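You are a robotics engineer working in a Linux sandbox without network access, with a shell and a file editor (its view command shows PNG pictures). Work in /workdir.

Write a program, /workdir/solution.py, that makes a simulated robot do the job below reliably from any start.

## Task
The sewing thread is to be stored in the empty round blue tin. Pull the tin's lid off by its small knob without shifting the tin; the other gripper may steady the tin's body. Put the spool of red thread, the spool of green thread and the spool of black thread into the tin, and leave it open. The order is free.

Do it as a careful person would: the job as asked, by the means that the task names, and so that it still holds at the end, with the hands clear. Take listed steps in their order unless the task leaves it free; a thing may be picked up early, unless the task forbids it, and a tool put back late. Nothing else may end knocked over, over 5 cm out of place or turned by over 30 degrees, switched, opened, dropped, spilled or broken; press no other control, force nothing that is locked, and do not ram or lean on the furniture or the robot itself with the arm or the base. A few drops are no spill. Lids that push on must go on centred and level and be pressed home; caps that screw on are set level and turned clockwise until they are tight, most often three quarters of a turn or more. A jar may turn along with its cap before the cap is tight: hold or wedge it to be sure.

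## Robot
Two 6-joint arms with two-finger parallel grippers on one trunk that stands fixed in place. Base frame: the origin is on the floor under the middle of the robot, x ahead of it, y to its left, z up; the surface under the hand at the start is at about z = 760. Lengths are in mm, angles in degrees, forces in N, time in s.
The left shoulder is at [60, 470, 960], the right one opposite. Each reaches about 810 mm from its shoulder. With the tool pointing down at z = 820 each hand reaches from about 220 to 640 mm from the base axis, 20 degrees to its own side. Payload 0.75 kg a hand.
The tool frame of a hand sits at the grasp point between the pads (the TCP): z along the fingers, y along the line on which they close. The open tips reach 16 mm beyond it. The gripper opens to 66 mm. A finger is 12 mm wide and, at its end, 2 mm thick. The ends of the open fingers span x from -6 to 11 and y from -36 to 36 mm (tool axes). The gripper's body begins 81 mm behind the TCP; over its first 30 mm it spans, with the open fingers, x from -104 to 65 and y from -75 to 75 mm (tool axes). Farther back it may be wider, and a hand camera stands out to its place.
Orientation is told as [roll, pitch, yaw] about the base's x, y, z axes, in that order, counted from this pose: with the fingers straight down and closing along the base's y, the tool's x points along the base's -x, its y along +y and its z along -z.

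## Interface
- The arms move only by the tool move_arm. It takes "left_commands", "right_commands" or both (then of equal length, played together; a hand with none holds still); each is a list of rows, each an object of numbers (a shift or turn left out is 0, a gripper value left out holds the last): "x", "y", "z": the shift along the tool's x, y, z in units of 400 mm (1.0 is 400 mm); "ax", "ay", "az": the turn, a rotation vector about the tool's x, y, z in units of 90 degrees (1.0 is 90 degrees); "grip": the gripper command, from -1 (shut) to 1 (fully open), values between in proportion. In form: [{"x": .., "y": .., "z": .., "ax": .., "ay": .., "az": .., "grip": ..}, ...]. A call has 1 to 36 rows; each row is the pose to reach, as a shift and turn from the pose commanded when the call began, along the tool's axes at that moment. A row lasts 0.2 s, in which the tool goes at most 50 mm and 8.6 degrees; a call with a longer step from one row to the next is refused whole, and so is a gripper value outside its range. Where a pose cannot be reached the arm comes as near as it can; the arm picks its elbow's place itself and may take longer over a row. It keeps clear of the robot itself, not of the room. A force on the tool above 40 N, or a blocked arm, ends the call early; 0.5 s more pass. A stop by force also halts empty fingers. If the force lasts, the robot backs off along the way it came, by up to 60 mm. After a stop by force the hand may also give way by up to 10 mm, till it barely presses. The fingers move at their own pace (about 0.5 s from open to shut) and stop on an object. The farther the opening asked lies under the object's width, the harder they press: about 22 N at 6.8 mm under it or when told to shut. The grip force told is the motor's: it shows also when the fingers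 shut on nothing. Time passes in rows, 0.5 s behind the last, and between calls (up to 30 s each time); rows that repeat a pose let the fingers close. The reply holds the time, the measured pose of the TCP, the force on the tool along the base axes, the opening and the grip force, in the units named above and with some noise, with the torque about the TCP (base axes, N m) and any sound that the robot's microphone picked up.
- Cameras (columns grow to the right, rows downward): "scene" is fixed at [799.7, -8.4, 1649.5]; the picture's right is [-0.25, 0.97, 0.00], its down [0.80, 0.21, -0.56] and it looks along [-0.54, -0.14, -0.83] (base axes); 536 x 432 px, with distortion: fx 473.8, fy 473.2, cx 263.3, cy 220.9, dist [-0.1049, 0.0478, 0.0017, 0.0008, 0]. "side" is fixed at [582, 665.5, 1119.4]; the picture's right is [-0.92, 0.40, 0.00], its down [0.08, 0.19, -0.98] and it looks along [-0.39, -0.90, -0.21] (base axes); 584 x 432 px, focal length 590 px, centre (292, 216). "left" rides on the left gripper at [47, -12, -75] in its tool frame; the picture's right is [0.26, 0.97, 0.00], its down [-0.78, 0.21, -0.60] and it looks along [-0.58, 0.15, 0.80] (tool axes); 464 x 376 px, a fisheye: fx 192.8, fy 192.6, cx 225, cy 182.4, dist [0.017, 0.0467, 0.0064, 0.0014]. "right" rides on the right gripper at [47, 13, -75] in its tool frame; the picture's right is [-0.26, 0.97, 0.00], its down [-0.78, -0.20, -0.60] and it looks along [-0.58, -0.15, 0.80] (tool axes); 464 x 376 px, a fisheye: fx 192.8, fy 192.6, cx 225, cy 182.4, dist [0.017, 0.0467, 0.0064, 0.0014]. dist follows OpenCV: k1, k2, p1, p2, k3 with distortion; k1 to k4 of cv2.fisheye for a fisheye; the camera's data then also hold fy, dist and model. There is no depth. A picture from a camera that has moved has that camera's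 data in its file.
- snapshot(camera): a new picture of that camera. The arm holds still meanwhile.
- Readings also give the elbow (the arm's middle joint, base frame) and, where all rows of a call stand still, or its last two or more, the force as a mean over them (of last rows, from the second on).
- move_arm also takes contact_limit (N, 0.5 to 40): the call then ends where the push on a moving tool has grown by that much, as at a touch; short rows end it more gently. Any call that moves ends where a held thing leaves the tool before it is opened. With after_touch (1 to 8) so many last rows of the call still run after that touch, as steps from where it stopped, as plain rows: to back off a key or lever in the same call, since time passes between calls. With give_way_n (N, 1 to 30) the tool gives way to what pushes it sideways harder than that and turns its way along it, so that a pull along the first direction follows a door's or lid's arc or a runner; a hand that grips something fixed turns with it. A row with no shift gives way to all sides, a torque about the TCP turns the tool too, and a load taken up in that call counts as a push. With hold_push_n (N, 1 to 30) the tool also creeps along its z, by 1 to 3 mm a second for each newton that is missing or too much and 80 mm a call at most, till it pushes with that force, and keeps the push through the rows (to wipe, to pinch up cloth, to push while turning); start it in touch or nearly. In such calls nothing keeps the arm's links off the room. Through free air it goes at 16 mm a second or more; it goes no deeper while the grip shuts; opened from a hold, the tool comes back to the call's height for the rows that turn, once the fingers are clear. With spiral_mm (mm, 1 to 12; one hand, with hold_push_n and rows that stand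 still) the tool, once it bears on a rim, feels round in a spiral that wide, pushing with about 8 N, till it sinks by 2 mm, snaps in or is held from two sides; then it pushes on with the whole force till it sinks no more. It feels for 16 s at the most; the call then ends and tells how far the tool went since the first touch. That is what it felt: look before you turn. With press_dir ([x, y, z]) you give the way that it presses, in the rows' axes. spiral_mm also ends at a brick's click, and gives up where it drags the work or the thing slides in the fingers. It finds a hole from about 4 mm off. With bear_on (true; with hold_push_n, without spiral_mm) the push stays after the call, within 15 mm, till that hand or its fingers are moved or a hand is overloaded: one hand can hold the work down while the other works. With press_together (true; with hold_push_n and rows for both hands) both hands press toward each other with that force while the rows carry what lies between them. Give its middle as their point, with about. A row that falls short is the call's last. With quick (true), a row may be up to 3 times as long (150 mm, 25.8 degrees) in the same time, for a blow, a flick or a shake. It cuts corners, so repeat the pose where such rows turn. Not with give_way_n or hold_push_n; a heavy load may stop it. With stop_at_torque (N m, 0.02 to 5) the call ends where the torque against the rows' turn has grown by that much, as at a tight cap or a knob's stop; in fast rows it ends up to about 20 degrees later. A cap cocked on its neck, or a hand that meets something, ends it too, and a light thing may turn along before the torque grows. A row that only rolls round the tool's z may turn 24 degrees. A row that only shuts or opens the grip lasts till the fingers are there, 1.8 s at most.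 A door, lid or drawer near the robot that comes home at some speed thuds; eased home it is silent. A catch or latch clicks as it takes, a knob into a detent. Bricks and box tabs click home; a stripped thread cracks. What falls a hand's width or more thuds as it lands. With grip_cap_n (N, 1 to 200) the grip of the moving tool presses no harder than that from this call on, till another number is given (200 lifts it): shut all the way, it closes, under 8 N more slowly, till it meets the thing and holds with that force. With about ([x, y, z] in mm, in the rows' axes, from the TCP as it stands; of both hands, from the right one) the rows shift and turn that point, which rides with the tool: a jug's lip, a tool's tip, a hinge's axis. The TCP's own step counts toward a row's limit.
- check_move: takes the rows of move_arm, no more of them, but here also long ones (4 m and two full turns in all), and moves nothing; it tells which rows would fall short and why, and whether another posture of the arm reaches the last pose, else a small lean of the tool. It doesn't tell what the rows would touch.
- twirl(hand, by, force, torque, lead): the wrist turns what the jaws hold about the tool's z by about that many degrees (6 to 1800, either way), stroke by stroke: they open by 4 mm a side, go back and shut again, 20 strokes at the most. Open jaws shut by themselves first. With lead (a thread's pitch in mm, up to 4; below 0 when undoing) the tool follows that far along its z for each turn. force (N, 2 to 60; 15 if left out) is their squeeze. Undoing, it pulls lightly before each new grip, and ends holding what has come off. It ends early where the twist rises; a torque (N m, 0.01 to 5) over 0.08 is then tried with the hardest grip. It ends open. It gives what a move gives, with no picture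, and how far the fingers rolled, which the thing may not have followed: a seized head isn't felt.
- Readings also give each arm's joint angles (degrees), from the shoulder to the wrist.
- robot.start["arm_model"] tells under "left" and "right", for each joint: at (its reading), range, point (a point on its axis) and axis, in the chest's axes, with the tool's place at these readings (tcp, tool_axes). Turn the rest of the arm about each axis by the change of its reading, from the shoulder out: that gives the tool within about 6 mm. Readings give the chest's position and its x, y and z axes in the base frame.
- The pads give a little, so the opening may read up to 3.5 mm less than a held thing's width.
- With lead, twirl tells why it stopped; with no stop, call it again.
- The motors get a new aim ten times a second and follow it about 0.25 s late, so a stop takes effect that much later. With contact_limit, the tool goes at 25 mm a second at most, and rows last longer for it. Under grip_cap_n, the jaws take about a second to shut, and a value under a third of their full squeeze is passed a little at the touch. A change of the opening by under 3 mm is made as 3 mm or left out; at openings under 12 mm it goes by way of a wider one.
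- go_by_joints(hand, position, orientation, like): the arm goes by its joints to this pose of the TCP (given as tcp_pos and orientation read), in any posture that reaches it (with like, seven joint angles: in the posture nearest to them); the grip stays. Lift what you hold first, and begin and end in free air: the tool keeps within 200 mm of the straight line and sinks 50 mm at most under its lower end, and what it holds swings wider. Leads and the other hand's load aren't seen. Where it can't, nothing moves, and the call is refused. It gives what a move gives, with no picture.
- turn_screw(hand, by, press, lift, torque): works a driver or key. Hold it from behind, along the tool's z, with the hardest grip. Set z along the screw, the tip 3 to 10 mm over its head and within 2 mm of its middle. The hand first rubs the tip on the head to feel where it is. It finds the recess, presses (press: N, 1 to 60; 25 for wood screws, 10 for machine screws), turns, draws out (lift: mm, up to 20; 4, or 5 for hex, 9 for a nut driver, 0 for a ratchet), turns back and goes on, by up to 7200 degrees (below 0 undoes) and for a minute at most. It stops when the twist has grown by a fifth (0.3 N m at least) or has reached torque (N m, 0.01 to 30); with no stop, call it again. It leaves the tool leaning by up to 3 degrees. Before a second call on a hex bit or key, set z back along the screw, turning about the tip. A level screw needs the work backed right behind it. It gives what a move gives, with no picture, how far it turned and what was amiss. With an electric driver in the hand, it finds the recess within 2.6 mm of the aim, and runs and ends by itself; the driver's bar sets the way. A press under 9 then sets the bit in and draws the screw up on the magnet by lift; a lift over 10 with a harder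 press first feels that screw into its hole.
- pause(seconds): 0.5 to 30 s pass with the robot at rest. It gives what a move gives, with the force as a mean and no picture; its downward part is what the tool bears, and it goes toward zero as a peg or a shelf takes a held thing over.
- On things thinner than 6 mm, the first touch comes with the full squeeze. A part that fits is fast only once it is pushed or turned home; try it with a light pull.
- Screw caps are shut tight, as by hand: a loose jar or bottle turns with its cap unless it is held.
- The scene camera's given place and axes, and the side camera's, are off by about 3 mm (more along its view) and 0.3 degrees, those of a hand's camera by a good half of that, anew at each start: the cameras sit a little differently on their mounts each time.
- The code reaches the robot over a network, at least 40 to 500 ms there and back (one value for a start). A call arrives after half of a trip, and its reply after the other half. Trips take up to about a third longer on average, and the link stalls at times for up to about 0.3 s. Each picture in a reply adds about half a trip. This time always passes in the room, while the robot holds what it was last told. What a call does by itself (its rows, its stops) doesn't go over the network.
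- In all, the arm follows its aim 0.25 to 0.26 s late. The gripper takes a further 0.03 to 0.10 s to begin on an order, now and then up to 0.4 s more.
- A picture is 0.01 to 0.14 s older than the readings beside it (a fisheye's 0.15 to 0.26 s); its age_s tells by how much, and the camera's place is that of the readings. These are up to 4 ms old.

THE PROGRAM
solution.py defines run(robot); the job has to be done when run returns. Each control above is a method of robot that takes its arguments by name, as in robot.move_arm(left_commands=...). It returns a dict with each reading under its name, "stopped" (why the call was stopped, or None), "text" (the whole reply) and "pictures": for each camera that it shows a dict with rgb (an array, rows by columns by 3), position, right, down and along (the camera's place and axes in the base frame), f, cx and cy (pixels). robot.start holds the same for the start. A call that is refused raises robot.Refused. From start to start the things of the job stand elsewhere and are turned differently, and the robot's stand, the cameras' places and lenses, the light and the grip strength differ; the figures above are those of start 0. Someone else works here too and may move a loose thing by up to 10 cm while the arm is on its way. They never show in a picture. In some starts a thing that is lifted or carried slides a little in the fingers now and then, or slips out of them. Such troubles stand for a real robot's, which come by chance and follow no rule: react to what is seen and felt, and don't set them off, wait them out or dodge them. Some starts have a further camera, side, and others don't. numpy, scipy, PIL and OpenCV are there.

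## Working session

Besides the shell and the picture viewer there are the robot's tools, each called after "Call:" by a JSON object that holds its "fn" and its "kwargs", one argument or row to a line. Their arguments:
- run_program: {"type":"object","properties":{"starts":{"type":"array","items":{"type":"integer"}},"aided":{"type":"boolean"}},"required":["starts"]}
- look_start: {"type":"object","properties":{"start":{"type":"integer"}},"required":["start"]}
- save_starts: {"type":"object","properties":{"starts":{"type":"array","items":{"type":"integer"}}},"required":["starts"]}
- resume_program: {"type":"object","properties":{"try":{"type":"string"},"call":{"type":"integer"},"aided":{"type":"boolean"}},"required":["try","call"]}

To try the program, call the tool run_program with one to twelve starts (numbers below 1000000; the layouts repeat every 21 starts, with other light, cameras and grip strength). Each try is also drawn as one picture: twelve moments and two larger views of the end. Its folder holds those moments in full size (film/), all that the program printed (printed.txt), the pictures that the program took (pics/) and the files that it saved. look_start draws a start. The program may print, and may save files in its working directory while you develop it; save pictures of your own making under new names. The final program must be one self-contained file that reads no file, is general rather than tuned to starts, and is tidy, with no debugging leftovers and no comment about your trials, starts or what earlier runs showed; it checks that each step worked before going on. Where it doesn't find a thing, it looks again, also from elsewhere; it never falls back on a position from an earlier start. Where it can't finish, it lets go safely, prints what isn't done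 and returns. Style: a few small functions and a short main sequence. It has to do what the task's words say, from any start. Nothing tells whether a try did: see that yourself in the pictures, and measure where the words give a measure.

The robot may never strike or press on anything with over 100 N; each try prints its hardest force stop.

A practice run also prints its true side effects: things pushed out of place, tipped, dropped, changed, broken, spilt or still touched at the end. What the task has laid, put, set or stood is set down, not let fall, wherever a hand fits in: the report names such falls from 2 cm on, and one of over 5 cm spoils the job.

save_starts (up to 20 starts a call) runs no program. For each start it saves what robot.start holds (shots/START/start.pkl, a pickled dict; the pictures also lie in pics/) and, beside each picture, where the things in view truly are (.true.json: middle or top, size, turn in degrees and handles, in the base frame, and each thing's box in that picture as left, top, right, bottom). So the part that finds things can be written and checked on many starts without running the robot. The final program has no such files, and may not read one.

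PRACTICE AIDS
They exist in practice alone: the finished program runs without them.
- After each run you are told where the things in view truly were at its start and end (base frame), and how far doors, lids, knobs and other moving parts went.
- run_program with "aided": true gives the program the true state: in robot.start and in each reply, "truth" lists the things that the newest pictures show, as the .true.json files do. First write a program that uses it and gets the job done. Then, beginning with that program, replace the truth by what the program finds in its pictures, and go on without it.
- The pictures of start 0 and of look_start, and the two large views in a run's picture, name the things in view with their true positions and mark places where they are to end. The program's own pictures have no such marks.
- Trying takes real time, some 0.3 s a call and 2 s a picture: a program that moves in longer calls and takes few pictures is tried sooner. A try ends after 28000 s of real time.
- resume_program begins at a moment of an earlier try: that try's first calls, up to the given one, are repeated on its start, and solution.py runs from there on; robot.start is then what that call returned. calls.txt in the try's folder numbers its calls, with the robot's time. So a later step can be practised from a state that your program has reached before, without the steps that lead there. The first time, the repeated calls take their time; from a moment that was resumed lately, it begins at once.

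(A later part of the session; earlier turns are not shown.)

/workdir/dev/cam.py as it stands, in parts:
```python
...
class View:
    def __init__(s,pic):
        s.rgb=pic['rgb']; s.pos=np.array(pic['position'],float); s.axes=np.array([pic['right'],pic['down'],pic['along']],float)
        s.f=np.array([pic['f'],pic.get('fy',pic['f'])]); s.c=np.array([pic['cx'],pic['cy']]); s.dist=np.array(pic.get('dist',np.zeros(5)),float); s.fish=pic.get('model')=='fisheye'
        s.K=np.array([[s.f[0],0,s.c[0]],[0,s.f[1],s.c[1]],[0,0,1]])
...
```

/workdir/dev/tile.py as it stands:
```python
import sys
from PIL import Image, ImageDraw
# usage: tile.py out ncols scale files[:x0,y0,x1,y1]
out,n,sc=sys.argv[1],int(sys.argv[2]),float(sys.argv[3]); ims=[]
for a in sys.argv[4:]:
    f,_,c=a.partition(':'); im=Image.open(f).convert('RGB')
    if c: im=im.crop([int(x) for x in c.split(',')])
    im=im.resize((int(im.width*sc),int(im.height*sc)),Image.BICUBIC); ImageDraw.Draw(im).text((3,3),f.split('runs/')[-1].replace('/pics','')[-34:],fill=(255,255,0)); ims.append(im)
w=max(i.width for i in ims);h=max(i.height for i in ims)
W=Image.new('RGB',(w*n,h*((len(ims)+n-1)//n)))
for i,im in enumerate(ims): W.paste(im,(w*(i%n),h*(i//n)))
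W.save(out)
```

```bash
cd /workdir; mkdir -p src; cat > src/a_head.py <<'E'
"""Open the blue tin by its knob, lay the lid aside and stand the three thread spools in the tin."""
import itertools

import cv2
import numpy as np
from scipy import ndimage
from scipy.spatial.transform import Rotation

# Lengths are in mm. A pose of a round thing is (x, y, z, lean x, lean y): a point on its axis,
# and the way that axis leans from the vertical, in radians.
TABLE = 760.0
TIN_RADIUS, TIN_HEIGHT, TIN_FLOOR = 98.0, 85.0, 3.5
LID_RADIUS, LID_SKIRT, LID_SEAT = 101.0, 12.0, TABLE + 71.0
KNOB_RADIUS, KNOB_HEIGHT = 10.0, 30.0
FLANGE_RADIUS, THREAD_RADIUS, SPOOL_HALF, THREAD_HALF = 14.0, 12.0, 21.5, 18.0
COLOURS = ("red", "green", "black")

UP = np.array([0.0, 0.0, 1.0])
TOOL_DOWN = np.diag([-1.0, 1.0, -1.0])
OPEN, TIP = 66.0, 16.0


class Trouble(Exception):
    """A step did not work out."""


def unit(v):
    return v / (np.linalg.norm(v, axis=-1, keepdims=True) + 1e-9)


def apart(a, b):
    """Level distance between points."""
    return np.linalg.norm(np.asarray(a)[..., :2] - np.asarray(b)[..., :2], axis=-1)


def axis_of(pose):
    angle = np.linalg.norm(pose[..., 3:], axis=-1, keepdims=True)
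    return np.concatenate([unit(pose[..., 3:]) * np.sin(angle), np.cos(angle)], axis=-1)


E
cat > src/b_see.py <<'E'
# ---------------------------------------------------------------- seeing

class View:
    """A picture with its camera model."""

    def __init__(self, picture):
        self.position = np.array(picture["position"], float)
        self.axes = np.array([picture["right"], picture["down"], picture["along"]], float)
        self.focal = np.array([picture["f"], picture.get("fy", picture["f"])])
        self.centre = np.array([picture["cx"], picture["cy"]])
        self.dist = np.array(picture.get("dist", np.zeros(5)), float)
        self.fisheye = picture.get("model") == "fisheye"
        rgb = cv2.GaussianBlur(picture["rgb"].astype(np.float32), (0, 0), 0.6)
        light = rgb.min(axis=2)
        white = np.median(rgb[light >= np.percentile(light, 88)], axis=0)
        self.rgb = rgb / white
        self.light = self.rgb.min(axis=2)
        self.blue = np.log((self.rgb[..., 2] + 0.08) / (self.rgb[..., 0] + 0.08))

    def pixel(self, points):
        q = (points - self.position) @ self.axes.T
        if self.fisheye:
            r = np.hypot(q[..., 0], q[..., 1]) + 1e-9
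            angle = np.arctan2(r, q[..., 2])
            bent = angle * np.polyval(np.r_[self.dist[3::-1], 1], angle ** 2)
            return q[..., :2] * (bent / r)[..., None] * self.focal + self.centre
        k1, k2, p1, p2, k3 = self.dist
        x, y = np.moveaxis(q[..., :2] / np.maximum(q[..., 2:], 1), -1, 0)
        r2 = x * x + y * y
        gain = np.polyval([k3, k2, k1, 1], np.minimum(r2, 1))
        return np.stack([x * gain + 2 * p1 * x * y + p2 * (r2 + 2 * x * x),
                         y * gain + 2 * p2 * x * y + p1 * (r2 + 2 * y * y)], -1) * self.focal + self.centre

    def sample(self, image, points):
        """The image's values where these points show; zero outside the picture."""
        uv = self.pixel(points).astype(np.float32)
        flat = uv.reshape(len(uv), -1, 2)
        return cv2.remap(image, flat, None, cv2.INTER_LINEAR).reshape(uv.shape[:-1] + image.shape[2:])


class Probes:
    """Many guesses at a round thing's pose, with points given round its axis (angle 0 faces the camera)."""

    def __init__(self, view, poses):
        self.view, self.origin = view, poses[:, :3]
        sight, axis = view.position - self.origin, axis_of(poses)
        height = (sight * axis).sum(1, keepdims=True)
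        across = sight - height * axis
        self.axis, self.front = axis * np.where(height < 0, -1, 1), unit(across)
        self.side = np.cross(self.axis, self.front)
        self.height, self.offset = np.abs(height), np.linalg.norm(across, axis=1, keepdims=True) + 1e-6
        self.pixel_size = np.linalg.norm(sight, axis=1, keepdims=True) / view.focal[0]

    def read(self, image, radius, angle, height):
        radius, angle, height, _ = np.broadcast_arrays(radius, angle, height, self.height)
        local = np.stack([radius * np.cos(angle), radius * np.sin(angle), height], -1)
        frames = np.stack([self.front, self.side, self.axis], 1)
        return self.view.sample(image, self.origin[:, None] + local @ frames)


def ring(count):
    return np.linspace(-np.pi, np.pi, count, endpoint=False)


def contrast(bright, dark):
    return (bright - dark) / (bright + dark + 0.3)


def search(score, centre, spread, first=2000, rounds=24):
    """Maximise score(guesses, coarseness) within centre +- spread, by differential evolution."""
    random = np.random.default_rng(0)
    guesses = centre + spread * random.uniform(-1, 1, (first, len(centre)))
    for coarseness in np.linspace(1, 0, rounds) ** 2:
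        values = score(guesses, coarseness)
        best = guesses[np.argsort(-values)[:30]]
        a, b, c = best[random.integers(len(best), size=(3, 220))]
        bred = a + 0.7 * (b - c) + 0.02 * coarseness * spread * random.normal(size=a.shape)
        guesses = np.vstack([best, np.clip(bred, centre - spread, centre + spread)])
    return best[0], values.max()


def drum_edge(probes, radius, height, coarseness):
    """How well a dark drum's outline stands out against the table."""
    angle, step = ring(72), 1.2 * probes.pixel_size + 12 * coarseness
    level = np.where(probes.offset * np.cos(angle) > radius, 0, height)
    outside, inside = (probes.read(probes.view.light, radius + s, angle, level) for s in (step, -step))
    return np.clip(contrast(outside, inside), 0, 0.45 - 0.25 * coarseness).mean(1)


def blue_share(probes, radius, angle, height):
    return np.clip((probes.read(probes.view.blue, radius, angle, height) - 0.15) / 0.2, 0, 1)


def fit_tin(view, centre, spread, first=2000):
    """The tin's pose (middle of its foot), open or shut, and how well it fits."""
    def score(poses, coarseness):
        probes, angle = Probes(view, poses), np.radians([-50, -25, 0, 25, 50] * 2)
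        wall = blue_share(probes, TIN_RADIUS, angle, np.repeat([20, 60], 5)).mean(1)
        wall_shows = np.clip(probes.offset[:, 0] / TIN_RADIUS - 1.5, 0, 1)
        return drum_edge(probes, TIN_RADIUS, TIN_HEIGHT, coarseness) * (1 - wall_shows * (1 - wall))
    return search(score, centre, spread, first)


def fit_lid(view, centre, spread):
    """The lid's pose (middle of its lower edge) and how well it fits."""
    def score(poses, coarseness):
        probes = Probes(view, poses)
        top = blue_share(probes, np.resize([45, 85], 24), ring(24), LID_SKIRT).mean(1)
        return drum_edge(probes, LID_RADIUS, LID_SKIRT, coarseness) * (1 - coarseness * (1 - top))
    return search(score, centre, spread, 4000)


def fit_knob(view, near, reach):
    """The middle of the knob's head, at the height of the point near, and how well it fits."""
    def score(poses, coarseness):
        probes = Probes(view, poses)
        step = 1.3 * probes.pixel_size + coarseness
        inside, outside, around = (probes.read(view.rgb, KNOB_RADIUS + s, ring(36), 0)
                                   for s in (-step, step, step + 2.5))
        edge = np.linalg.norm(contrast(outside, inside), axis=2)
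        return (np.minimum(edge, 0.25) - np.minimum(np.linalg.norm(contrast(around, outside), axis=2), 0.1)).mean(1)
    pose, value = search(score, np.r_[near, 0, 0], np.array([reach, reach, 0, 0, 0]), rounds=12)
    return pose[:3], value


def thread_band(probes, angle):
    """The height up to which the thread shows under the near flange."""
    overhang = np.sqrt(FLANGE_RADIUS ** 2 - (THREAD_RADIUS * np.sin(angle)) ** 2) - THREAD_RADIUS * np.cos(angle)
    hidden = overhang * np.maximum(probes.height - THREAD_HALF, 0) / np.maximum(probes.offset - FLANGE_RADIUS, 1)
    return np.maximum(THREAD_HALF - hidden, -THREAD_HALF)


def finger_outline(gap):
    """Points along the edges of the fingers' ends (tool frame), and points just beyond them."""
    points, beyond = [], []
    for side in (1, -1):
        edges = (([5.2, 2.3, TIP], [3.9, 7.6, -18], [1, 0, 0.2]),
                 ([-5.2, 0.25, TIP], [10.4, 0, 0], [0, -1, 0]),
                 ([-5.2, 0.25, TIP], [-7.5, 2.2, -24], [-0.5, -1, 0]))
        for start, run, outward in edges:
            edge = (np.add(start, [0, gap / 2, 0]) + np.outer(np.linspace(0.12, 0.88, 8), run)) * [1, side, 1]
            points.append(edge)
            beyond.append(edge + np.multiply(outward, [1, side, 1]))
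    return np.array(points), np.array(beyond)


def fit_mount(view, gap):
    """Where a hand's camera sits as against the fingers, from a view given in the tool's frame."""
    points, beyond = finger_outline(gap)
    uv = view.pixel(points)
    along = unit(uv[:, -1:] - uv[:, :1])
    outward = view.pixel(beyond) - uv
    outward = unit(outward - along * (outward * along).sum(-1, keepdims=True)).reshape(-1, 2)
    bright = view.rgb.max(axis=2)

    def score(shifts, coarseness):
        uv, step = view.pixel(points.reshape(-1, 3) - shifts[:, None]), (1.2 + 2 * coarseness) * outward
        outside, inside = (cv2.remap(bright, (uv + s).astype(np.float32), None, cv2.INTER_LINEAR) for s in (step, -step))
        return (outside - inside).mean(1)
    shift, value = search(score, np.array([-3.0, 0, 0]), np.array([7.0, 6, 8]), rounds=16)
    return view.position + shift, value


E
cat > dev/ev.py <<'E'
import sys,pickle,json,glob,time
import numpy as np, cv2
from PIL import Image
S={}
exec(open('/workdir/src/a_head.py').read()+open('/workdir/src/b_see.py').read(),S)
globals().update({k:v for k,v in S.items() if not k.startswith('__')})
np.set_printoptions(precision=1,suppress=True,linewidth=200)
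def ori(rpy): return Rotation.from_euler('xyz',rpy,degrees=True).as_matrix()@TOOL_DOWN
def start(s):
    d=pickle.load(open(f'/workdir/shots/{s}/start.pkl','rb')); th={}
    for f in glob.glob(f'/workdir/shots/{s}/pics/*.true.json'):
        for t in json.load(open(f))['things']: th[(t['name'],tuple(t['centre']))]=t
    return d,list(th.values())
def mount(d,h,pic=None):
    v=View(pic or d['pictures'][h]); R=ori(d[h+'_orientation']); p=np.array(d[h+'_tcp_pos'])
    given=R.T@(v.position-p); v.position=given; v.axes=v.axes@R
    m,val=fit_mount(v,d[h+'_finger_gap']); return m-given,val,v.axes,m
def hand_view(pic,mnt):
    v=View(pic); R=v.axes.T@mnt[2]; v.position=v.position+R@mnt[0]; return v
E
cat > dev/t1.py <<'E'
from ev import *
t=time.time()
E=[]
for s in range(40):
    d,th=start(s); tin=[t for t in th if t['name']=='trimmings tin'][0]['centre']
    v=View(d['pictures']['scene'])
    p,val=fit_tin(v,np.array([500,0,760,0,0.]),np.array([250,450,0,0,0.]),6000)
    m=[mount(d,h) for h in('right','left')]
    E.append(p[:2]-tin[:2])
    if s<8 or val<.2 or np.abs(E[-1]).max()>8: print(s,p[:2]-tin[:2],round(val,2),[(x[3]-[47,12.5*k,-75.7],round(x[1],2)) for x,k in zip(m,(1,-1))])
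print(np.mean(E,0),np.std(E,0),time.time()-t)
log=pickle.load(open('/workdir/runs/005_start0/log.pkl','rb')); mnt=mount(log[0][1],'right')
for i,(tag,rep) in enumerate(log):
    if tag=='snap right':
        v=hand_view(rep['pictures']['right'],mnt); T={t['name']:np.array(t['centre']) for t in rep['truth'] if t['centre'][0]<700}
        if i in(13,20,27,29,46,50,59,62):
            c=T['lid']-[0,0,17]; p,val=fit_lid(v,np.r_[c+[20,-30,0],0,0],np.array([100,100,40,.3,.3])); k,kv=fit_knob(v,p[:3]+axis_of(p)*KNOB_HEIGHT,15)
            print(i,'lid',p[:3]-c,np.degrees(p[3:]),round(val,2),'knob',k-c-[0,0,30],round(kv,2))
        if i in(67,71,90,104):
            c=T['trimmings tin']*[1,1,0]+[0,0,760]; p,val=fit_tin(v,np.r_[c+[20,-30,0],0,0],np.array([100,100,15,.13,.13]))
            print(i,'rim',p[:3]+85*axis_of(p)-c-[0,0,85],np.degrees(p[3:]),round(val,2))
E
cd dev; python3 t1.py; cd ..; P=runs/005_start0/pics; python3 dev/tile.py dev/t.png 4 4.5 $P/091_right.png:175,80,275,190 $P/094_right.png:180,95,280,205 $P/118_right.png:180,120,280,230 $P/082_right.png:345,10,445,120
```

```text
0 [-5.2 -2.6] 0.15 [(array([-1.3, -0.1, -5.6]), np.float32(0.53)), (array([-2. ,  0.2, -0.5]), np.float32(0.47))]
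1 [-0.6 -1.5] 0.16 [(array([-0.3,  2.6, -0.6]), np.float32(0.56)), (array([-0.9,  0.9, -0.7]), np.float32(0.55))]
2 [-0.9  9.5] 0.17 [(array([-3.9, -1. , -1.8]), np.float32(0.64)), (array([-5. ,  1. ,  1.3]), np.float32(0.37))]
3 [-4.7 -1.9] 0.15 [(array([-4.1, -1.5,  4.4]), np.float32(0.53)), (array([-3.8,  1.4,  1. ]), np.float32(0.39))]
4 [ 0.2 -5.2] 0.14 [(array([-4.5,  0.1,  3.1]), np.float32(0.63)), (array([-1.4,  1.6,  0.6]), np.float32(0.45))]
5 [  1.3 -12.2] 0.14 [(array([-3.9,  2.3,  1.3]), np.float32(0.5)), (array([-2.6,  1.8,  0.2]), np.float32(0.46))]
6 [-2.1 -2.7] 0.19 [(array([-2.8,  0.7, -3. ]), np.float32(0.53)), (array([ 0. ,  2.1, -3.9]), np.float32(0.49))]
7 [-9.4 -7. ] 0.15 [(array([-2.3,  0.9, -0.3]), np.float32(0.44)), (array([-4.6,  0. ,  1.3]), np.float32(0.52))]
8 [0.9 2.6] 0.1 [(array([-5. , -1.9, -0.4]), np.float32(0.34)), (array([-6.3, -0.2, -0.2]), np.float32(0.61))]
9 [-11.6   8.2] 0.21 [(array([-1.7,  1.6, -1.3]), np.float32(0.49)), (array([-3.9,  1.1, -1.5]), np.float32(0.43))]
10 [-5.3 -2.4] 0.13 [(array([-3.9,  0.9,  0.2]), np.float32(0.56)), (array([-1.1, -0.5, -2.8]), np.float32(0.49))]
11 [-0.3  0.4] 0.18 [(array([-3.1,  0.1,  1. ]), np.float32(0.42)), (array([-3.8, -0.5, -2.2]), np.float32(0.49))]
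12 [-6.  0.] 0.16 [(array([-2.4, -0.2, -1.3]), np.float32(0.58)), (array([-1.5,  1.7, -1.7]), np.float32(0.42))]
13 [-5.   5.3] 0.16 [(array([-3.1, -0.5, -3.3]), np.float32(0.49)), (array([-3.6,  1.3, -0.5]), np.float32(0.53))]
14 [-0.1  2. ] 0.18 [(array([-5.3, -0.4,  0.5]), np.float32(0.55)), (array([-1.5,  0. , -0. ]), np.float32(0.49))]
15 [-2.9  2.9] 0.15 [(array([-4.7,  0.8,  1.3]), np.float32(0.6)), (array([-3.4, -0.6,  0.7]), np.float32(0.47))]
16 [-3.5 -0.5] 0.13 [(array([-0.7, -0.3, -0.6]), np.float32(0.65)), (array([-3.9,  0.3, -1.4]), np.float32(0.52))]
17 [-0.4 -0.9] 0.13 [(array([-1.7,  2.1, -2.7]), np.float32(0.54)), (array([-0.9,  0.6, -0.6]), np.float32(0.42))]
19 [-4.1  8.5] 0.17 [(array([ 0.8,  1. , -0.9]), np.float32(0.48)), (array([-4.7, -1.6,  1.5]), np.float32(0.46))]
20 [-1.2  1.3] 0.11 [(array([-2.7, -0.5, -1.2]), np.float32(0.62)), (array([-4.4,  1.2,  1.7]), np.float32(0.52))]
21 [-6.8 -1. ] 0.16 [(array([-4.8,  0.8,  3. ]), np.float32(0.59)), (array([-2.6,  0.8,  2.1]), np.float32(0.45))]
22 [-4.   0.1] 0.17 [(array([-2.7, -0.3,  0.8]), np.float32(0.45)), (array([-2. ,  0.3,  1.8]), np.float32(0.43))]
24 [-3.6 -1.3] 0.15 [(array([-2.3,  0.2,  1.6]), np.float32(0.51)), (array([-1.6,  0.5, -0.6]), np.float32(0.49))]
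25 [3.8 0.7] 0.19 [(array([-3.8, -0.9,  2.9]), np.float32(0.45)), (array([-4.5,  1.4,  0.5]), np.float32(0.49))]
26 [-4.1 -1.2] 0.14 [(array([-3.3,  0.1, -1.2]), np.float32(0.56)), (array([-2.1, -0. ,  1.5]), np.float32(0.5))]
27 [2.8 0.4] 0.17 [(array([-1.9, -0.5, -2.5]), np.float32(0.5)), (array([-2.7,  1.6, -0.5]), np.float32(0.5))]
29 [-7.1  3.1] 0.17 [(array([-3.4, -0.5,  0.5]), np.float32(0.57)), (array([-2.7,  1.7, -0.3]), np.float32(0.35))]
30 [ 4.6 -4.4] 0.16 [(array([-3.3, -1.6, -1.4]), np.float32(0.68)), (array([-1.3,  0.7,  0.9]), np.float32(0.47))]
31 [-2.8  2.4] 0.2 [(array([-5.1,  2.1, -0.1]), np.float32(0.46)), (array([-3.6,  0.2,  1.8]), np.float32(0.41))]
32 [ 0.6 -3.4] 0.17 [(array([-1.2, -0.1, -0.9]), np.float32(0.49)), (array([-4.4,  1.3, -1.2]), np.float32(0.49))]
33 [-6.6 -3.4] 0.12 [(array([-2.4, -1.5, -1. ]), np.float32(0.53)), (array([-5.2,  1.7,  3.8]), np.float32(0.45))]
34 [ 4.5 -4.6] 0.16 [(array([-1.2,  0.4, -2.1]), np.float32(0.43)), (array([-4.9,  1.2, -1.2]), np.float32(0.53))]
35 [9.7 2.2] 0.25 [(array([-2.1, -0.3,  0.7]), np.float32(0.66)), (array([-5.1, -0.3,  2.1]), np.float32(0.49))]
36 [-5.9  2.3] 0.16 [(array([-4.5,  0.7,  0.7]), np.float32(0.5)), (array([-5.1, -0.1, -0.9]), np.float32(0.5))]
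37 [-3.4 -2.6] 0.18 [(array([-3.4, -0.1, -2.5]), np.float32(0.44)), (array([-3.9, -0.4, -0.9]), np.float32(0.47))]
39 [-2.7 -3.2] 0.19 [(array([-3. , -0.6,  0.9]), np.float32(0.5)), (array([-2.9,  0.2, -1.5]), np.float32(0.54))]
[-1.8 -0.1] [4.3 4.2] 11.607908487319946
13 lid [ 5.2 -6.   0.5] [1.6 3.5] 0.16 knob [ 6.  -5.7  0.5] 0.15
20 lid [ 5.2 -6.8  0.5] [1.4 2.8] 0.16 knob [ 6.3 -5.4  0.4] 0.14
27 lid [ 28.8 -60.4 -17. ] [  3.3 -15.8] 0.06 knob [ 45.5 -81.3 -18.2] 0.07
29 lid [-12.3 -74.1 -31.7] [-17.2 -16.6] 0.08 knob [-11.9 -78.4 -34.3] 0.01
46 lid [ 5.9 -7.9  2. ] [2.1 1.1] 0.12 knob [ 6.  -5.8  2. ] 0.12
50 lid [ 20.4 -45.7 -17. ] [  3.3 -14.8] 0.06 knob [ 14.9 -53.3 -18.1] 0.07
59 lid [ 18.6 -39.8 -13.1] [  3.2 -12.7] 0.06 knob [ 16.8 -46.7 -13.9] 0.04
62 lid [-6.9  1.2  4.9] [2.9 1.3] 0.24 knob [-4.6  0.7  4.9] 0.16
67 rim [ 3.5 -8.  -2. ] [2.1 2.5] 0.25
71 rim [ 7.3 -5.3 -3. ] [4.1 4.3] 0.17
90 rim [ 3.3 -7.  -3.1] [2.1 3.2] 0.22
104 rim [ 5.9 -5.4  1.2] [3.3 3.3] 0.21
```

View /workdir/dev/t.png

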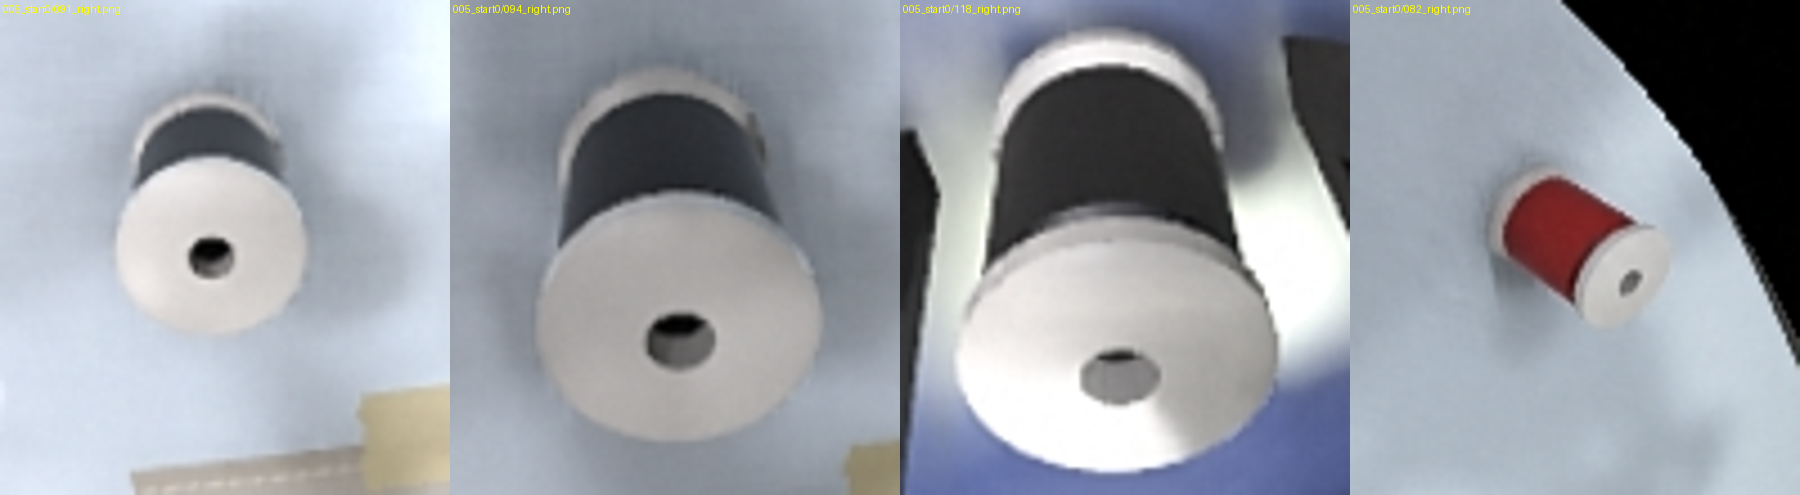

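```bash
cd /workdir; python3 - <<'E'
s=open('src/b_see.py').read()
a=s.index('def search('); b=s.index('def fit_knob')
s=s[:a]+'''def search(score, centre, spread, seeds=None, coarse=1.0, rounds=24):
    """Maximise score(guesses, coarseness) within centre +- spread, by differential evolution."""
    random = np.random.default_rng(0)
    guesses = centre + spread * random.uniform(-1, 1, (3000, len(centre))) if seeds is None else seeds
    for coarseness in coarse * np.linspace(1, 0, rounds) ** 3:
        values = score(guesses, coarseness)
        best = guesses[np.argsort(-values)[:24]]
        a, b, c = best[random.integers(len(best), size=(3, 200))]
        bred = a + 0.7 * (b - c) + 0.1 * coarseness * np.minimum(spread, NUDGE[:len(centre)]) * random.normal(size=a.shape)
        guesses = np.vstack([best, np.clip(bred, centre - spread, centre + spread)])
    return best[0], values.max()


def box(level, vertical=0.0, lean=0.0):
    return np.array([level, level, vertical, lean, lean], float)


def drum_edge(probes, radius, height, coarseness):
    """How well a dark drum's outline stands out against the table."""
    angle, step = ring(72), 1.2 * probes.pixel_size + 14 * coarseness
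    level = np.where(probes.offset * np.cos(angle) > radius, 0, height)
    outside, inside = (probes.read(probes.view.light, radius + s, angle, level) for s in (step, -step))
    return np.clip(contrast(outside, inside), 0, 0.45 - 0.25 * coarseness).mean(1)


def blue_share(probes, radius, angle, height):
    return np.clip((probes.read(probes.view.blue, radius, angle, height) - 0.15) / 0.2, 0, 1).mean(1)


def fit_tin(view, centre, spread, coarse=1.0):
    """The tin's pose (middle of its rim), open or shut, and how well it fits."""
    def score(poses, coarseness):
        probes = Probes(view, poses, drop=TIN_HEIGHT)
        wall = blue_share(probes, TIN_RADIUS, np.radians([-50, -25, 0, 25, 50] * 2), np.repeat([20, 60], 5))
        wall_shows = np.clip(probes.offset[:, 0] / TIN_RADIUS - 1.5, 0, 1)
        return drum_edge(probes, TIN_RADIUS, TIN_HEIGHT, coarseness) * (1 - wall_shows * (1 - wall))
    return search(score, centre, spread, coarse=coarse)


def fit_lid(view, centre, spread, coarse=1.0):
    """The lid's pose (middle of its lower edge) and how well it fits."""
    def score(poses, coarseness):
        probes = Probes(view, poses)
        top = blue_share(probes, np.resize([45, 85], 24), ring(24), LID_SKIRT)
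        return drum_edge(probes, LID_RADIUS, LID_SKIRT, coarseness) * np.minimum(top / 0.6, 1)
    return search(score, centre, spread, coarse=coarse)


'''+s[b:]
s=s.replace('''    def __init__(self, view, poses):
        self.view, self.origin = view, poses[:, :3]
        sight, axis = view.position - self.origin, axis_of(poses)
''','''    def __init__(self, view, poses, drop=0.0):
        axis = axis_of(poses)
        self.view, self.origin = view, poses[:, :3] - drop * axis
        sight = view.position - self.origin
''')
s=s.replace("np.array([reach, reach, 0, 0, 0]), rounds=12","box(reach), rounds=12")
a=s.index('def thread_band'); b=s.index('def finger_outline')
s=s[:a]+'''def thread_map(view, colour):
    """How much each pixel looks like thread of this colour, from 0 to 1."""
    red, green, blue = np.moveaxis(view.rgb / (view.rgb.sum(axis=2, keepdims=True) + 0.3), -1, 0)
    redness, greenness = red - np.maximum(green, blue), green - np.maximum(red, blue)
    tint = {"red": (redness - 0.04) / 0.06, "green": (greenness - 0.015) / 0.025,
            "black": np.minimum.reduce([(0.08 - redness) / 0.04, (0.035 - greenness) / 0.02, (0.11 - blue + red) / 0.04])}
    return np.clip(np.minimum(tint[colour], (0.7 - view.light) / 0.15), 0, 1)


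def thread_top(probes, angle):
    """The height up to which the thread shows under the near flange."""
    overhang = np.sqrt(FLANGE_RADIUS ** 2 - (THREAD_RADIUS * np.sin(angle)) ** 2) - THREAD_RADIUS * np.cos(angle)
    hidden = overhang * np.maximum(probes.height - THREAD_HALF, 0) / np.maximum(probes.offset - FLANGE_RADIUS, 1)
    return np.maximum(THREAD_HALF - hidden, -THREAD_HALF)


def spool_patches(probes, thread, angles, shares):
    """How well a band of thread lies between two white flanges."""
    angle, share = (np.ravel(grid) for grid in np.meshgrid(np.radians(angles), shares))
    height = share * (thread_top(probes, angle) + THREAD_HALF) - THREAD_HALF
    band = probes.read(probes.view.light, THREAD_RADIUS, angle, height).mean(1)
    face = probes.read(probes.view.light, 9, ring(2 * len(angles)), SPOOL_HALF).min(1)
    return probes.read(thread, THREAD_RADIUS, angle, height).mean(1) * np.clip(contrast(face, band) / 0.15, 0, 1)


def spool_edges(probes, coarseness):
    """How well the edges of a spool's thread, hole and near flange stand out."""
    step = 0.9 * probes.pixel_size + 2 * coarseness
    sine = probes.offset / np.hypot(probes.offset, probes.height)
    cosine = np.sqrt(1 - sine ** 2)

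    def edge(radius, angle, height, outward, upward, image=probes.view.light):
        return contrast(*(probes.read(image, np.maximum(radius + s * outward, 0), angle, height + s * upward)
                          for s in (step, -step)))
    arc = np.radians(np.linspace(-54, 54, 9))
    graze = np.arccos(np.minimum(THREAD_RADIUS / probes.offset, 1)) * np.repeat([-1, 1], 4)
    rungs = np.tile([0.1, 0.3, 0.5, 0.7], 2) * (thread_top(probes, graze) + THREAD_HALF) - THREAD_HALF
    foot = edge(THREAD_RADIUS, arc, -THREAD_HALF, cosine, -sine)
    collar = edge(FLANGE_RADIUS, arc, THREAD_HALF, -cosine, sine)
    flanks = edge(THREAD_RADIUS, graze, rungs, 1, 0)
    hole = edge(3.4, ring(10), SPOOL_HALF, 1, 0)
    brim = np.linalg.norm(edge(FLANGE_RADIUS, np.radians(np.linspace(90, 270, 11)), SPOOL_HALF, 1, 0, probes.view.rgb), axis=2)
    parts = [np.clip(part, -0.1, cap).mean(1) for part, cap in ((foot, 0.4), (collar, 0.4), (flanks, 0.4), (hole, 0.25), (brim, 0.12))]
    return np.sum(parts, axis=0) / 2 + np.min(parts[:3], axis=0)


def rest_height(poses):
    """How high a spool's middle lies over its lowest point."""
    upright = np.abs(axis_of(poses)[..., 2])
    return SPOOL_HALF * upright + FLANGE_RADIUS * np.sqrt(1 - upright ** 2)


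def fit_spool(view, colour, centre, spread, seeds=None, floor=None):
    """A spool's pose (its middle) and how well it fits; with floor, it stands or lies at about that height."""
    thread = thread_map(view, colour)

    def score(poses, coarseness):
        probes = Probes(view, poses)
        value = spool_edges(probes, coarseness) * spool_patches(probes, thread, [-45, 0, 45], [0.25, 0.5, 0.75])
        if floor is None:
            return value
        lean = np.linalg.norm(poses[:, 3:], axis=1)
        height = np.where(lean < np.pi / 4, SPOOL_HALF, FLANGE_RADIUS)
        return value / (1 + ((poses[:, 2] - floor - height) / 30) ** 2 + np.sin(2 * lean) ** 2)
    return search(score, centre, spread, seeds, rounds=30)


def find_spool(view, colour, near, reach, floor=TABLE):
    """Search the table round near for a spool, standing or lying."""
    steps = np.arange(-reach, reach + 1, 3.0)
    spots = np.stack(np.meshgrid(steps + near[0], steps + near[1], floor + 18), -1).reshape(-1, 3)
    thread = thread_map(view, colour)
    beside_white = cv2.dilate(view.light, np.ones((31, 31))) > 0.45
    spots = spots[view.sample(cv2.dilate(thread, np.ones((25, 25))) * beside_white, spots[:, None])[:, 0] > 0.5]
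    stances = [[3.5, 0, 0]] + [[-4, np.pi / 2 * np.cos(a), np.pi / 2 * np.sin(a)] for a in ring(16)[:8]]
    seeds = [np.r_[near[:2], floor + SPOOL_HALF, 0, 0][None]]
    for stance in stances if len(spots) else []:
        poses = np.pad(spots, ((0, 0), (0, 2))) + np.r_[0, 0, stance]
        seeds.append(poses[np.argsort(-spool_patches(Probes(view, poses), thread, [-40, 40], [0.3, 0.7]))[:800]])
    return fit_spool(view, colour, np.r_[near[:2], floor + 18, 0, 0], box(reach, 14, 1.7), np.vstack(seeds), floor)


'''+s[b:]
s=s.replace('''        flat = uv.reshape(len(uv), -1, 2)
        return cv2.remap(image, flat, None, cv2.INTER_LINEAR).reshape(uv.shape[:-1] + image.shape[2:])
''','''        return np.concatenate([cv2.remap(image, uv[i:i + 30000], None, cv2.INTER_LINEAR) for i in range(0, len(uv), 30000)])
''')
open('src/b_see.py','w').write(s)
s=open('src/a_head.py').read()
s=s.replace("OPEN, TIP = 66.0, 16.0\n","OPEN, TIP = 66.0, 16.0\nNUDGE = np.array([40, 40, 40, 0.4, 0.4])\n")
open('src/a_head.py','w').write(s)
E
cat > dev/t2.py <<'E'
from ev import *
t=time.time()
def colours(th):
    sp=[np.array(t['centre']) for t in th if t['name']=='thread spool']; return sp
for s in map(int,sys.argv[1:]):
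    d,th=start(s); sp=colours(th); out=[]
    for cam in('scene','right','left'):
        v=View(d['pictures'][cam]) if cam=='scene' else hand_view(d['pictures'][cam],mount(d,cam))
        o=''
        for c in COLOURS:
            p,val=find_spool(v,c,np.array([450,-100,760.]),420)
            e=min(apart(p,q) for q in sp)
            o+=f" {c[0]}{val:.2f}/{e:3.0f}{'L' if np.hypot(*p[3:])>.7 else ' '}"
        out.append(cam[0]+':'+o)
    print(s,' | '.join(out),flush=True)
print(time.time()-t)
E
cd dev; (OMP_NUM_THREADS=1 python3 t2.py $(seq 0 9) > a.txt &  OMP_NUM_THREADS=1 python3 t2.py $(seq 10 19) > b.txt; wait); cat a.txt b.txt
```

```text
0 s: r0.75/  3  g0.03/269L b0.84/  7  | r: r0.91/ 32  g0.20/361L b0.80/ 14  | l: r0.27/550  g0.70/ 28  b0.62/ 42L
1 s: r0.31/ 12  g0.64/  4  b0.76/  4  | r: r0.76/  9  g0.16/ 26  b0.62/ 34  | l: r0.50/ 23  g0.93/ 37  b0.36/140L
2 s: r0.16/354  g0.82/  6  b0.79/  4  | r: r0.88/ 26  g0.10/374L b0.65/  8  | l: r0.26/ 27  g0.61/  6  b0.60/ 17 
3 s: r0.76/  5  g0.77/  9  b0.23/116L | r: r0.74/ 33  g0.30/ 25  b0.48/205L | l: r0.29/ 14  g0.52/ 22  b0.57/ 19 
4 s: r0.95/  3  g0.79/  8  b0.93/  8  | r: r0.30/364L g0.45/ 15  b0.78/ 13  | l: r0.46/ 22  g0.66/ 39  b0.39/132L
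5 s: r0.62/ 12  g0.68/ 14  b0.84/ 12  | r: r0.27/369L g0.20/367L b0.32/ 16L | l: r0.32/  6  g0.71/ 23  b0.36/136L
6 s: r0.83/  4  g0.04/ 13L b0.91/  8  | r: r0.91/  1  g0.24/277L b0.89/ 42  | l: r0.51/ 15  g0.86/ 20  b0.41/ 88L
7 s: r0.87/ 10  g0.80/ 17  b0.86/ 17  | r: r0.74/ 41  g0.20/ 26  b0.61/ 32  | l: r0.34/  4  g0.88/ 15  b0.93/ 20 
8 s: r0.94/  4  g0.83/  1  b0.35/  4  | r: r0.10/468L g0.28/ 27  b0.36/ 31  | l: r0.71/ 22  g0.09/ 18L b0.42/103L
9 s: r0.87/ 14  g0.78/ 16  b0.85/ 15  | r: r0.68/ 18  g0.14/348L b0.55/  8  | l: r0.49/ 14  g0.79/ 29  b0.38/ 97L
46.72822308540344
10 s: r0.94/  6  g0.84/ 10  b0.92/ 10  | r: r0.34/323L g0.56/ 28  b0.58/ 35  | l: r0.43/ 24  g0.00/ 55  b0.38/261L
11 s: r0.77/  1  g0.66/  1  b0.26/149L | r: r0.74/  4  g0.02/346L b0.61/ 13  | l: r0.30/ 19  g0.76/ 23  b0.43/140L
12 s: r0.67/  8  g0.75/  6  b0.94/  6  | r: r0.35/404L g0.46/  8  b0.57/408L | l: r0.38/ 10  g0.03/338L b0.35/139L
13 s: r0.78/  8  g0.73/  7  b0.76/  7  | r: r0.95/ 34  g0.60/  9  b0.66/  8  | l: r0.60/ 11  g0.13/354L b0.45/153L
14 s: r0.16/ 11  g0.71/  0  b0.78/  0  | r: r0.21/402L g0.03/397L b0.54/ 32  | l: r0.77/  4  g0.92/  2  b0.46/ 17L
15 s: r0.82/  5  g0.80/  5  b0.92/  5  | r: r0.26/395L g0.16/396L b0.65/ 20  | l: r0.61/ 43  g0.83/ 13  b0.57/  5L
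16 s: r0.77/  3  g0.73/  4  b0.85/  4  | r: r0.38/354L g0.33/355L b0.92/ 15  | l: r0.67/  7  g0.87/ 39  b0.43/140L
17 s: r0.74/  2  g0.71/  4  b0.40/  5  | r: r0.92/ 21  g0.33/459L b0.50/  9  | l: r0.24/427L g0.53/ 45  b0.36/147L
18 s: r0.85/  6  g0.87/  5  b0.92/  6  | r: r0.25/454L g0.26/  4  b0.45/  4  | l: r0.49/ 19  g0.66/ 20  b0.39/121L
19 s: r0.90/ 11  g0.80/  8  b0.82/  7  | r: r0.82/  4  g0.03/355L b0.79/ 41  | l: r0.40/ 24  g0.59/ 11  b0.31/133L
48.244962215423584
```

```bash
cd /workdir; cat > dev/plan0.py <<'E'
from ev import *
def tool(h,l):
    h,l=np.broadcast_arrays(h,l); return Rotation.from_euler('ZY',np.c_[h.ravel(),-l.ravel()],degrees=True).as_matrix()@TOOL_DOWN
def hand_points(gap,side):
    s=np.arange(0,73,6.); w=np.minimum(5.2+.31*s+4*(s>54),30); yo=gap/2+np.minimum(2+.42*s,27); yi=gap/2+.09*s
    f=[np.c_[a*w,b*y,TIP-s] for a in(-1,0,1) for b in(-1,1) for y in(yo,yi)]
    rail=[[x,y,-75] for x in(-20,20) for y in np.linspace(-77,77,9)]
    cam=[[x,side*12.5+y,z] for x,z in((42,-84),(55,-76),(60,-81),(64,-87),(-110,-100),(-122,-125)) for y in(-14,0,14)]
    return np.vstack(f+[rail,cam])
def gapto(a,b): return np.where((a>0)&(b>0),np.hypot(a,b),np.maximum(a,b))
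SH={1:np.array([60,-470,960.]),-1:np.array([60,470,960.])}
REACH=float(sys.argv[1]); ZP=float(sys.argv[2]); GAP=float(sys.argv[3])
def place_opts(side,lean,tin,placed):
    g=np.arange(-66,67,6.); xy=np.stack(np.meshgrid(g,g),-1).reshape(-1,2); xy=xy[np.hypot(*xy.T)<66]+tin[:2]
    rad=np.degrees(np.arctan2(*(tin-SH[side])[1::-1])); out=[]
    for dh in range(-60,61,15):
        R=tool(rad+dh,lean)[0]; p=np.c_[xy,np.full(len(xy),ZP+3.5)]-R[:,2]*TIP
        ok=np.linalg.norm(p-200*R[:,2]-SH[side],axis=1)<REACH
        if not ok.any(): continue
        P=p[ok][:,None]+hand_points(GAP,side)@R.T
        c=gapto(96.5-apart(P,tin),P[...,2]-845).min(1)
        for q in placed: c=np.minimum(c,np.minimum(gapto(apart(P,q)-14,P[...,2]-806.5).min(1),apart(xy[ok],q)-28))
        out.append(np.c_[c,xy[ok],np.full(len(c),dh)])
    return np.vstack(out) if out else np.zeros((0,4))
def pick_best(side,lean,sp,tin,others):
    rad=np.degrees(np.arctan2(*(sp-SH[side])[1::-1])); best=(-99,0)
    for dh in range(-90,91,10):
        R=tool(rad+dh,lean)[0]; p=np.r_[sp[:2],ZP]-R[:,2]*TIP
        if np.linalg.norm(p-200*R[:,2]-SH[side])>REACH-5: continue
        P=p+hand_points(56,side)@R.T
        c=gapto(apart(P,tin)-98,P[:,2]-845).min()
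        for q in others: c=min(c,gapto(apart(P,q)-14,P[:,2]-803).min())
        best=max(best,(min(c,20)-abs(dh)*.01,dh))
    return best
for s in range(21):
    d,th=start(s); tin=np.array([t for t in th if t['name']=='trimmings tin'][0]['centre']); sps=[np.array(t['centre']) for t in th if t['name']=='thread spool']
    placed=[]; o=''
    while sps:
        best=None
        for i,sp in enumerate(sps):
          for side in(1,-1):
            for lean in range(0,36,3):
                pk=pick_best(side,lean,sp,tin,sps[:i]+sps[i+1:])
                if pk[0]<0: continue
                O=place_opts(side,lean,tin,placed)
                if not len(O): continue
                sc=np.minimum(np.minimum(O[:,0],pk[0]),14)-.03*lean-.005*abs(O[:,3])+.05*apart(O[:,1:3],tin); k=sc.argmax()
                key=(sc[k],i,side,lean,pk,O[k])
                if best is None or key[0]>best[0]: best=key
        _,i,side,lean,pk,O=best; sps.pop(i); placed.append(O[1:3])
        o+=f" | {'R' if side>0 else 'L'} lean {lean} pick {pk[0]:.0f}@{pk[1]} place {O[0]:.0f} {(O[1:3]-tin[:2]).astype(int)}@{O[3]:.0f}"
    print(s,tin[:2].astype(int),o,flush=True)
E
cd dev; (OMP_NUM_THREADS=1 python3 plan0.py 595 782 40 > a.txt &  OMP_NUM_THREADS=1 python3 plan0.py 585 782 40 > b.txt; wait); cat a.txt; echo; grep -E '^(0|1|8|11|17) ' b.txt
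```

```text
0 [ 450 -100]  | R lean 24 pick 20@0 place 16 [48 42]@0 | R lean 27 pick 20@-10 place 15 [-24  60]@60 | R lean 27 pick 20@0 place 14 [ 54 -30]@-60
1 [500  50]  | L lean 24 pick 20@0 place 15 [ 42 -48]@0 | R lean 33 pick 20@0 place 11 [18 24]@0 | R lean 18 pick 20@0 place 9 [-12 -18]@0
2 [500  50]  | L lean 24 pick 20@0 place 15 [ 42 -48]@0 | L lean 27 pick 20@0 place 15 [54 24]@60 | R lean 18 pick 20@0 place 9 [-12 -18]@0
3 [ 450 -100]  | R lean 24 pick 20@0 place 16 [48 42]@0 | R lean 27 pick 20@0 place 15 [-24  60]@60 | R lean 27 pick 20@0 place 14 [ 54 -30]@-60
4 [ 450 -100]  | R lean 24 pick 20@0 place 16 [48 42]@0 | R lean 27 pick 20@0 place 15 [-24  60]@60 | R lean 33 pick 6@-70 place 6 [ 54 -36]@-45
5 [ 450 -100]  | R lean 24 pick 20@0 place 16 [48 42]@0 | R lean 27 pick 20@0 place 15 [-24  60]@60 | R lean 27 pick 20@10 place 14 [ 54 -30]@-60
6 [ 450 -100]  | R lean 24 pick 20@0 place 16 [48 42]@0 | R lean 27 pick 20@0 place 15 [-24  60]@60 | R lean 30 pick 8@0 place 9 [ 60 -24]@-45
7 [ 450 -100]  | R lean 24 pick 20@-40 place 16 [48 42]@0 | R lean 27 pick 20@0 place 15 [-24  60]@60 | R lean 27 pick 20@0 place 14 [ 54 -30]@-60
8 [550   0]  | L lean 33 pick 20@0 place 10 [ 24 -18]@0 | R lean 18 pick 20@0 place 9 [-18 -12]@-15 | R lean 33 pick 20@0 place 5 [-6 48]@15
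9 [ 450 -100]  | R lean 24 pick 20@0 place 16 [48 42]@0 | R lean 27 pick 20@0 place 15 [-24  60]@60 | R lean 24 pick 9@-20 place 10 [ 60 -24]@-60
10 [500  50]  | L lean 24 pick 20@-10 place 15 [ 42 -48]@0 | R lean 33 pick 20@0 place 11 [18 24]@0 | R lean 18 pick 20@0 place 9 [-12 -18]@0
11 [450   0]  | L lean 24 pick 20@0 place 17 [ 42 -48]@0 | R lean 24 pick 20@0 place 17 [42 48]@0 | R lean 24 pick 20@40 place 14 [-30  54]@60
12 [ 450 -100]  | R lean 24 pick 20@0 place 16 [48 42]@0 | R lean 27 pick 20@30 place 15 [-24  60]@60 | R lean 27 pick 20@30 place 14 [ 54 -30]@-60
13 [ 450 -100]  | R lean 24 pick 20@0 place 16 [48 42]@0 | R lean 27 pick 19@60 place 15 [-24  60]@60 | R lean 27 pick 20@0 place 14 [ 54 -30]@-60
14 [ 450 -100]  | R lean 24 pick 20@0 place 16 [48 42]@0 | R lean 27 pick 20@0 place 15 [-24  60]@60 | L lean 21 pick 20@-10 place 6 [-12  18]@0
15 [ 450 -100]  | R lean 24 pick 20@0 place 16 [48 42]@0 | R lean 27 pick 20@0 place 15 [-24  60]@60 | L lean 21 pick 20@0 place 6 [-12  18]@0
16 [450   0]  | L lean 24 pick 20@0 place 17 [ 42 -48]@0 | R lean 24 pick 20@0 place 17 [42 48]@0 | R lean 24 pick 20@0 place 14 [-30  54]@60
17 [ 450 -100]  | R lean 24 pick 20@-20 place 16 [48 42]@0 | R lean 27 pick 20@0 place 15 [-24  60]@60 | R lean 27 pick 20@30 place 14 [ 54 -30]@-60
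18 [ 450 -100]  | R lean 24 pick 20@0 place 16 [48 42]@0 | R lean 27 pick 20@0 place 15 [-24  60]@60 | L lean 21 pick 20@0 place 6 [-12  18]@0
19 [450   0]  | L lean 24 pick 20@0 place 17 [ 42 -48]@0 | R lean 24 pick 20@0 place 17 [42 48]@0 | R lean 24 pick 20@0 place 14 [-30  54]@60
20 [ 450 -100]  | R lean 24 pick 20@0 place 16 [48 42]@0 | R lean 27 pick 20@0 place 15 [-24  60]@60 | L lean 21 pick 20@-10 place 6 [-12  18]@0

0 [ 450 -100]  | R lean 24 pick 20@0 place 16 [48 42]@0 | R lean 27 pick 20@-10 place 15 [-24  60]@60 | R lean 27 pick 20@0 place 14 [ 54 -30]@-60
1 [500  50]  | L lean 24 pick 20@0 place 15 [ 42 -48]@0 | R lean 21 pick 20@0 place 6 [-12 -18]@0 | R lean 33 pick 20@0 place 5 [18 12]@0
8 [550   0]  | L lean 33 pick 20@0 place 6 [42 18]@15 | R lean 21 pick 20@0 place 7 [-18 -12]@-15 | R lean 33 pick 20@0 place 2 [ 36 -30]@-30
11 [450   0]  | L lean 27 pick 20@0 place 16 [ 36 -54]@0 | R lean 27 pick 20@0 place 16 [36 54]@0 | R lean 0 pick 19@70 place 15 [-24 -30]@0
17 [ 450 -100]  | R lean 24 pick 20@-20 place 16 [48 42]@0 | R lean 27 pick 20@0 place 15 [-24  60]@60 | R lean 27 pick 20@30 place 14 [ 54 -30]@-60
```

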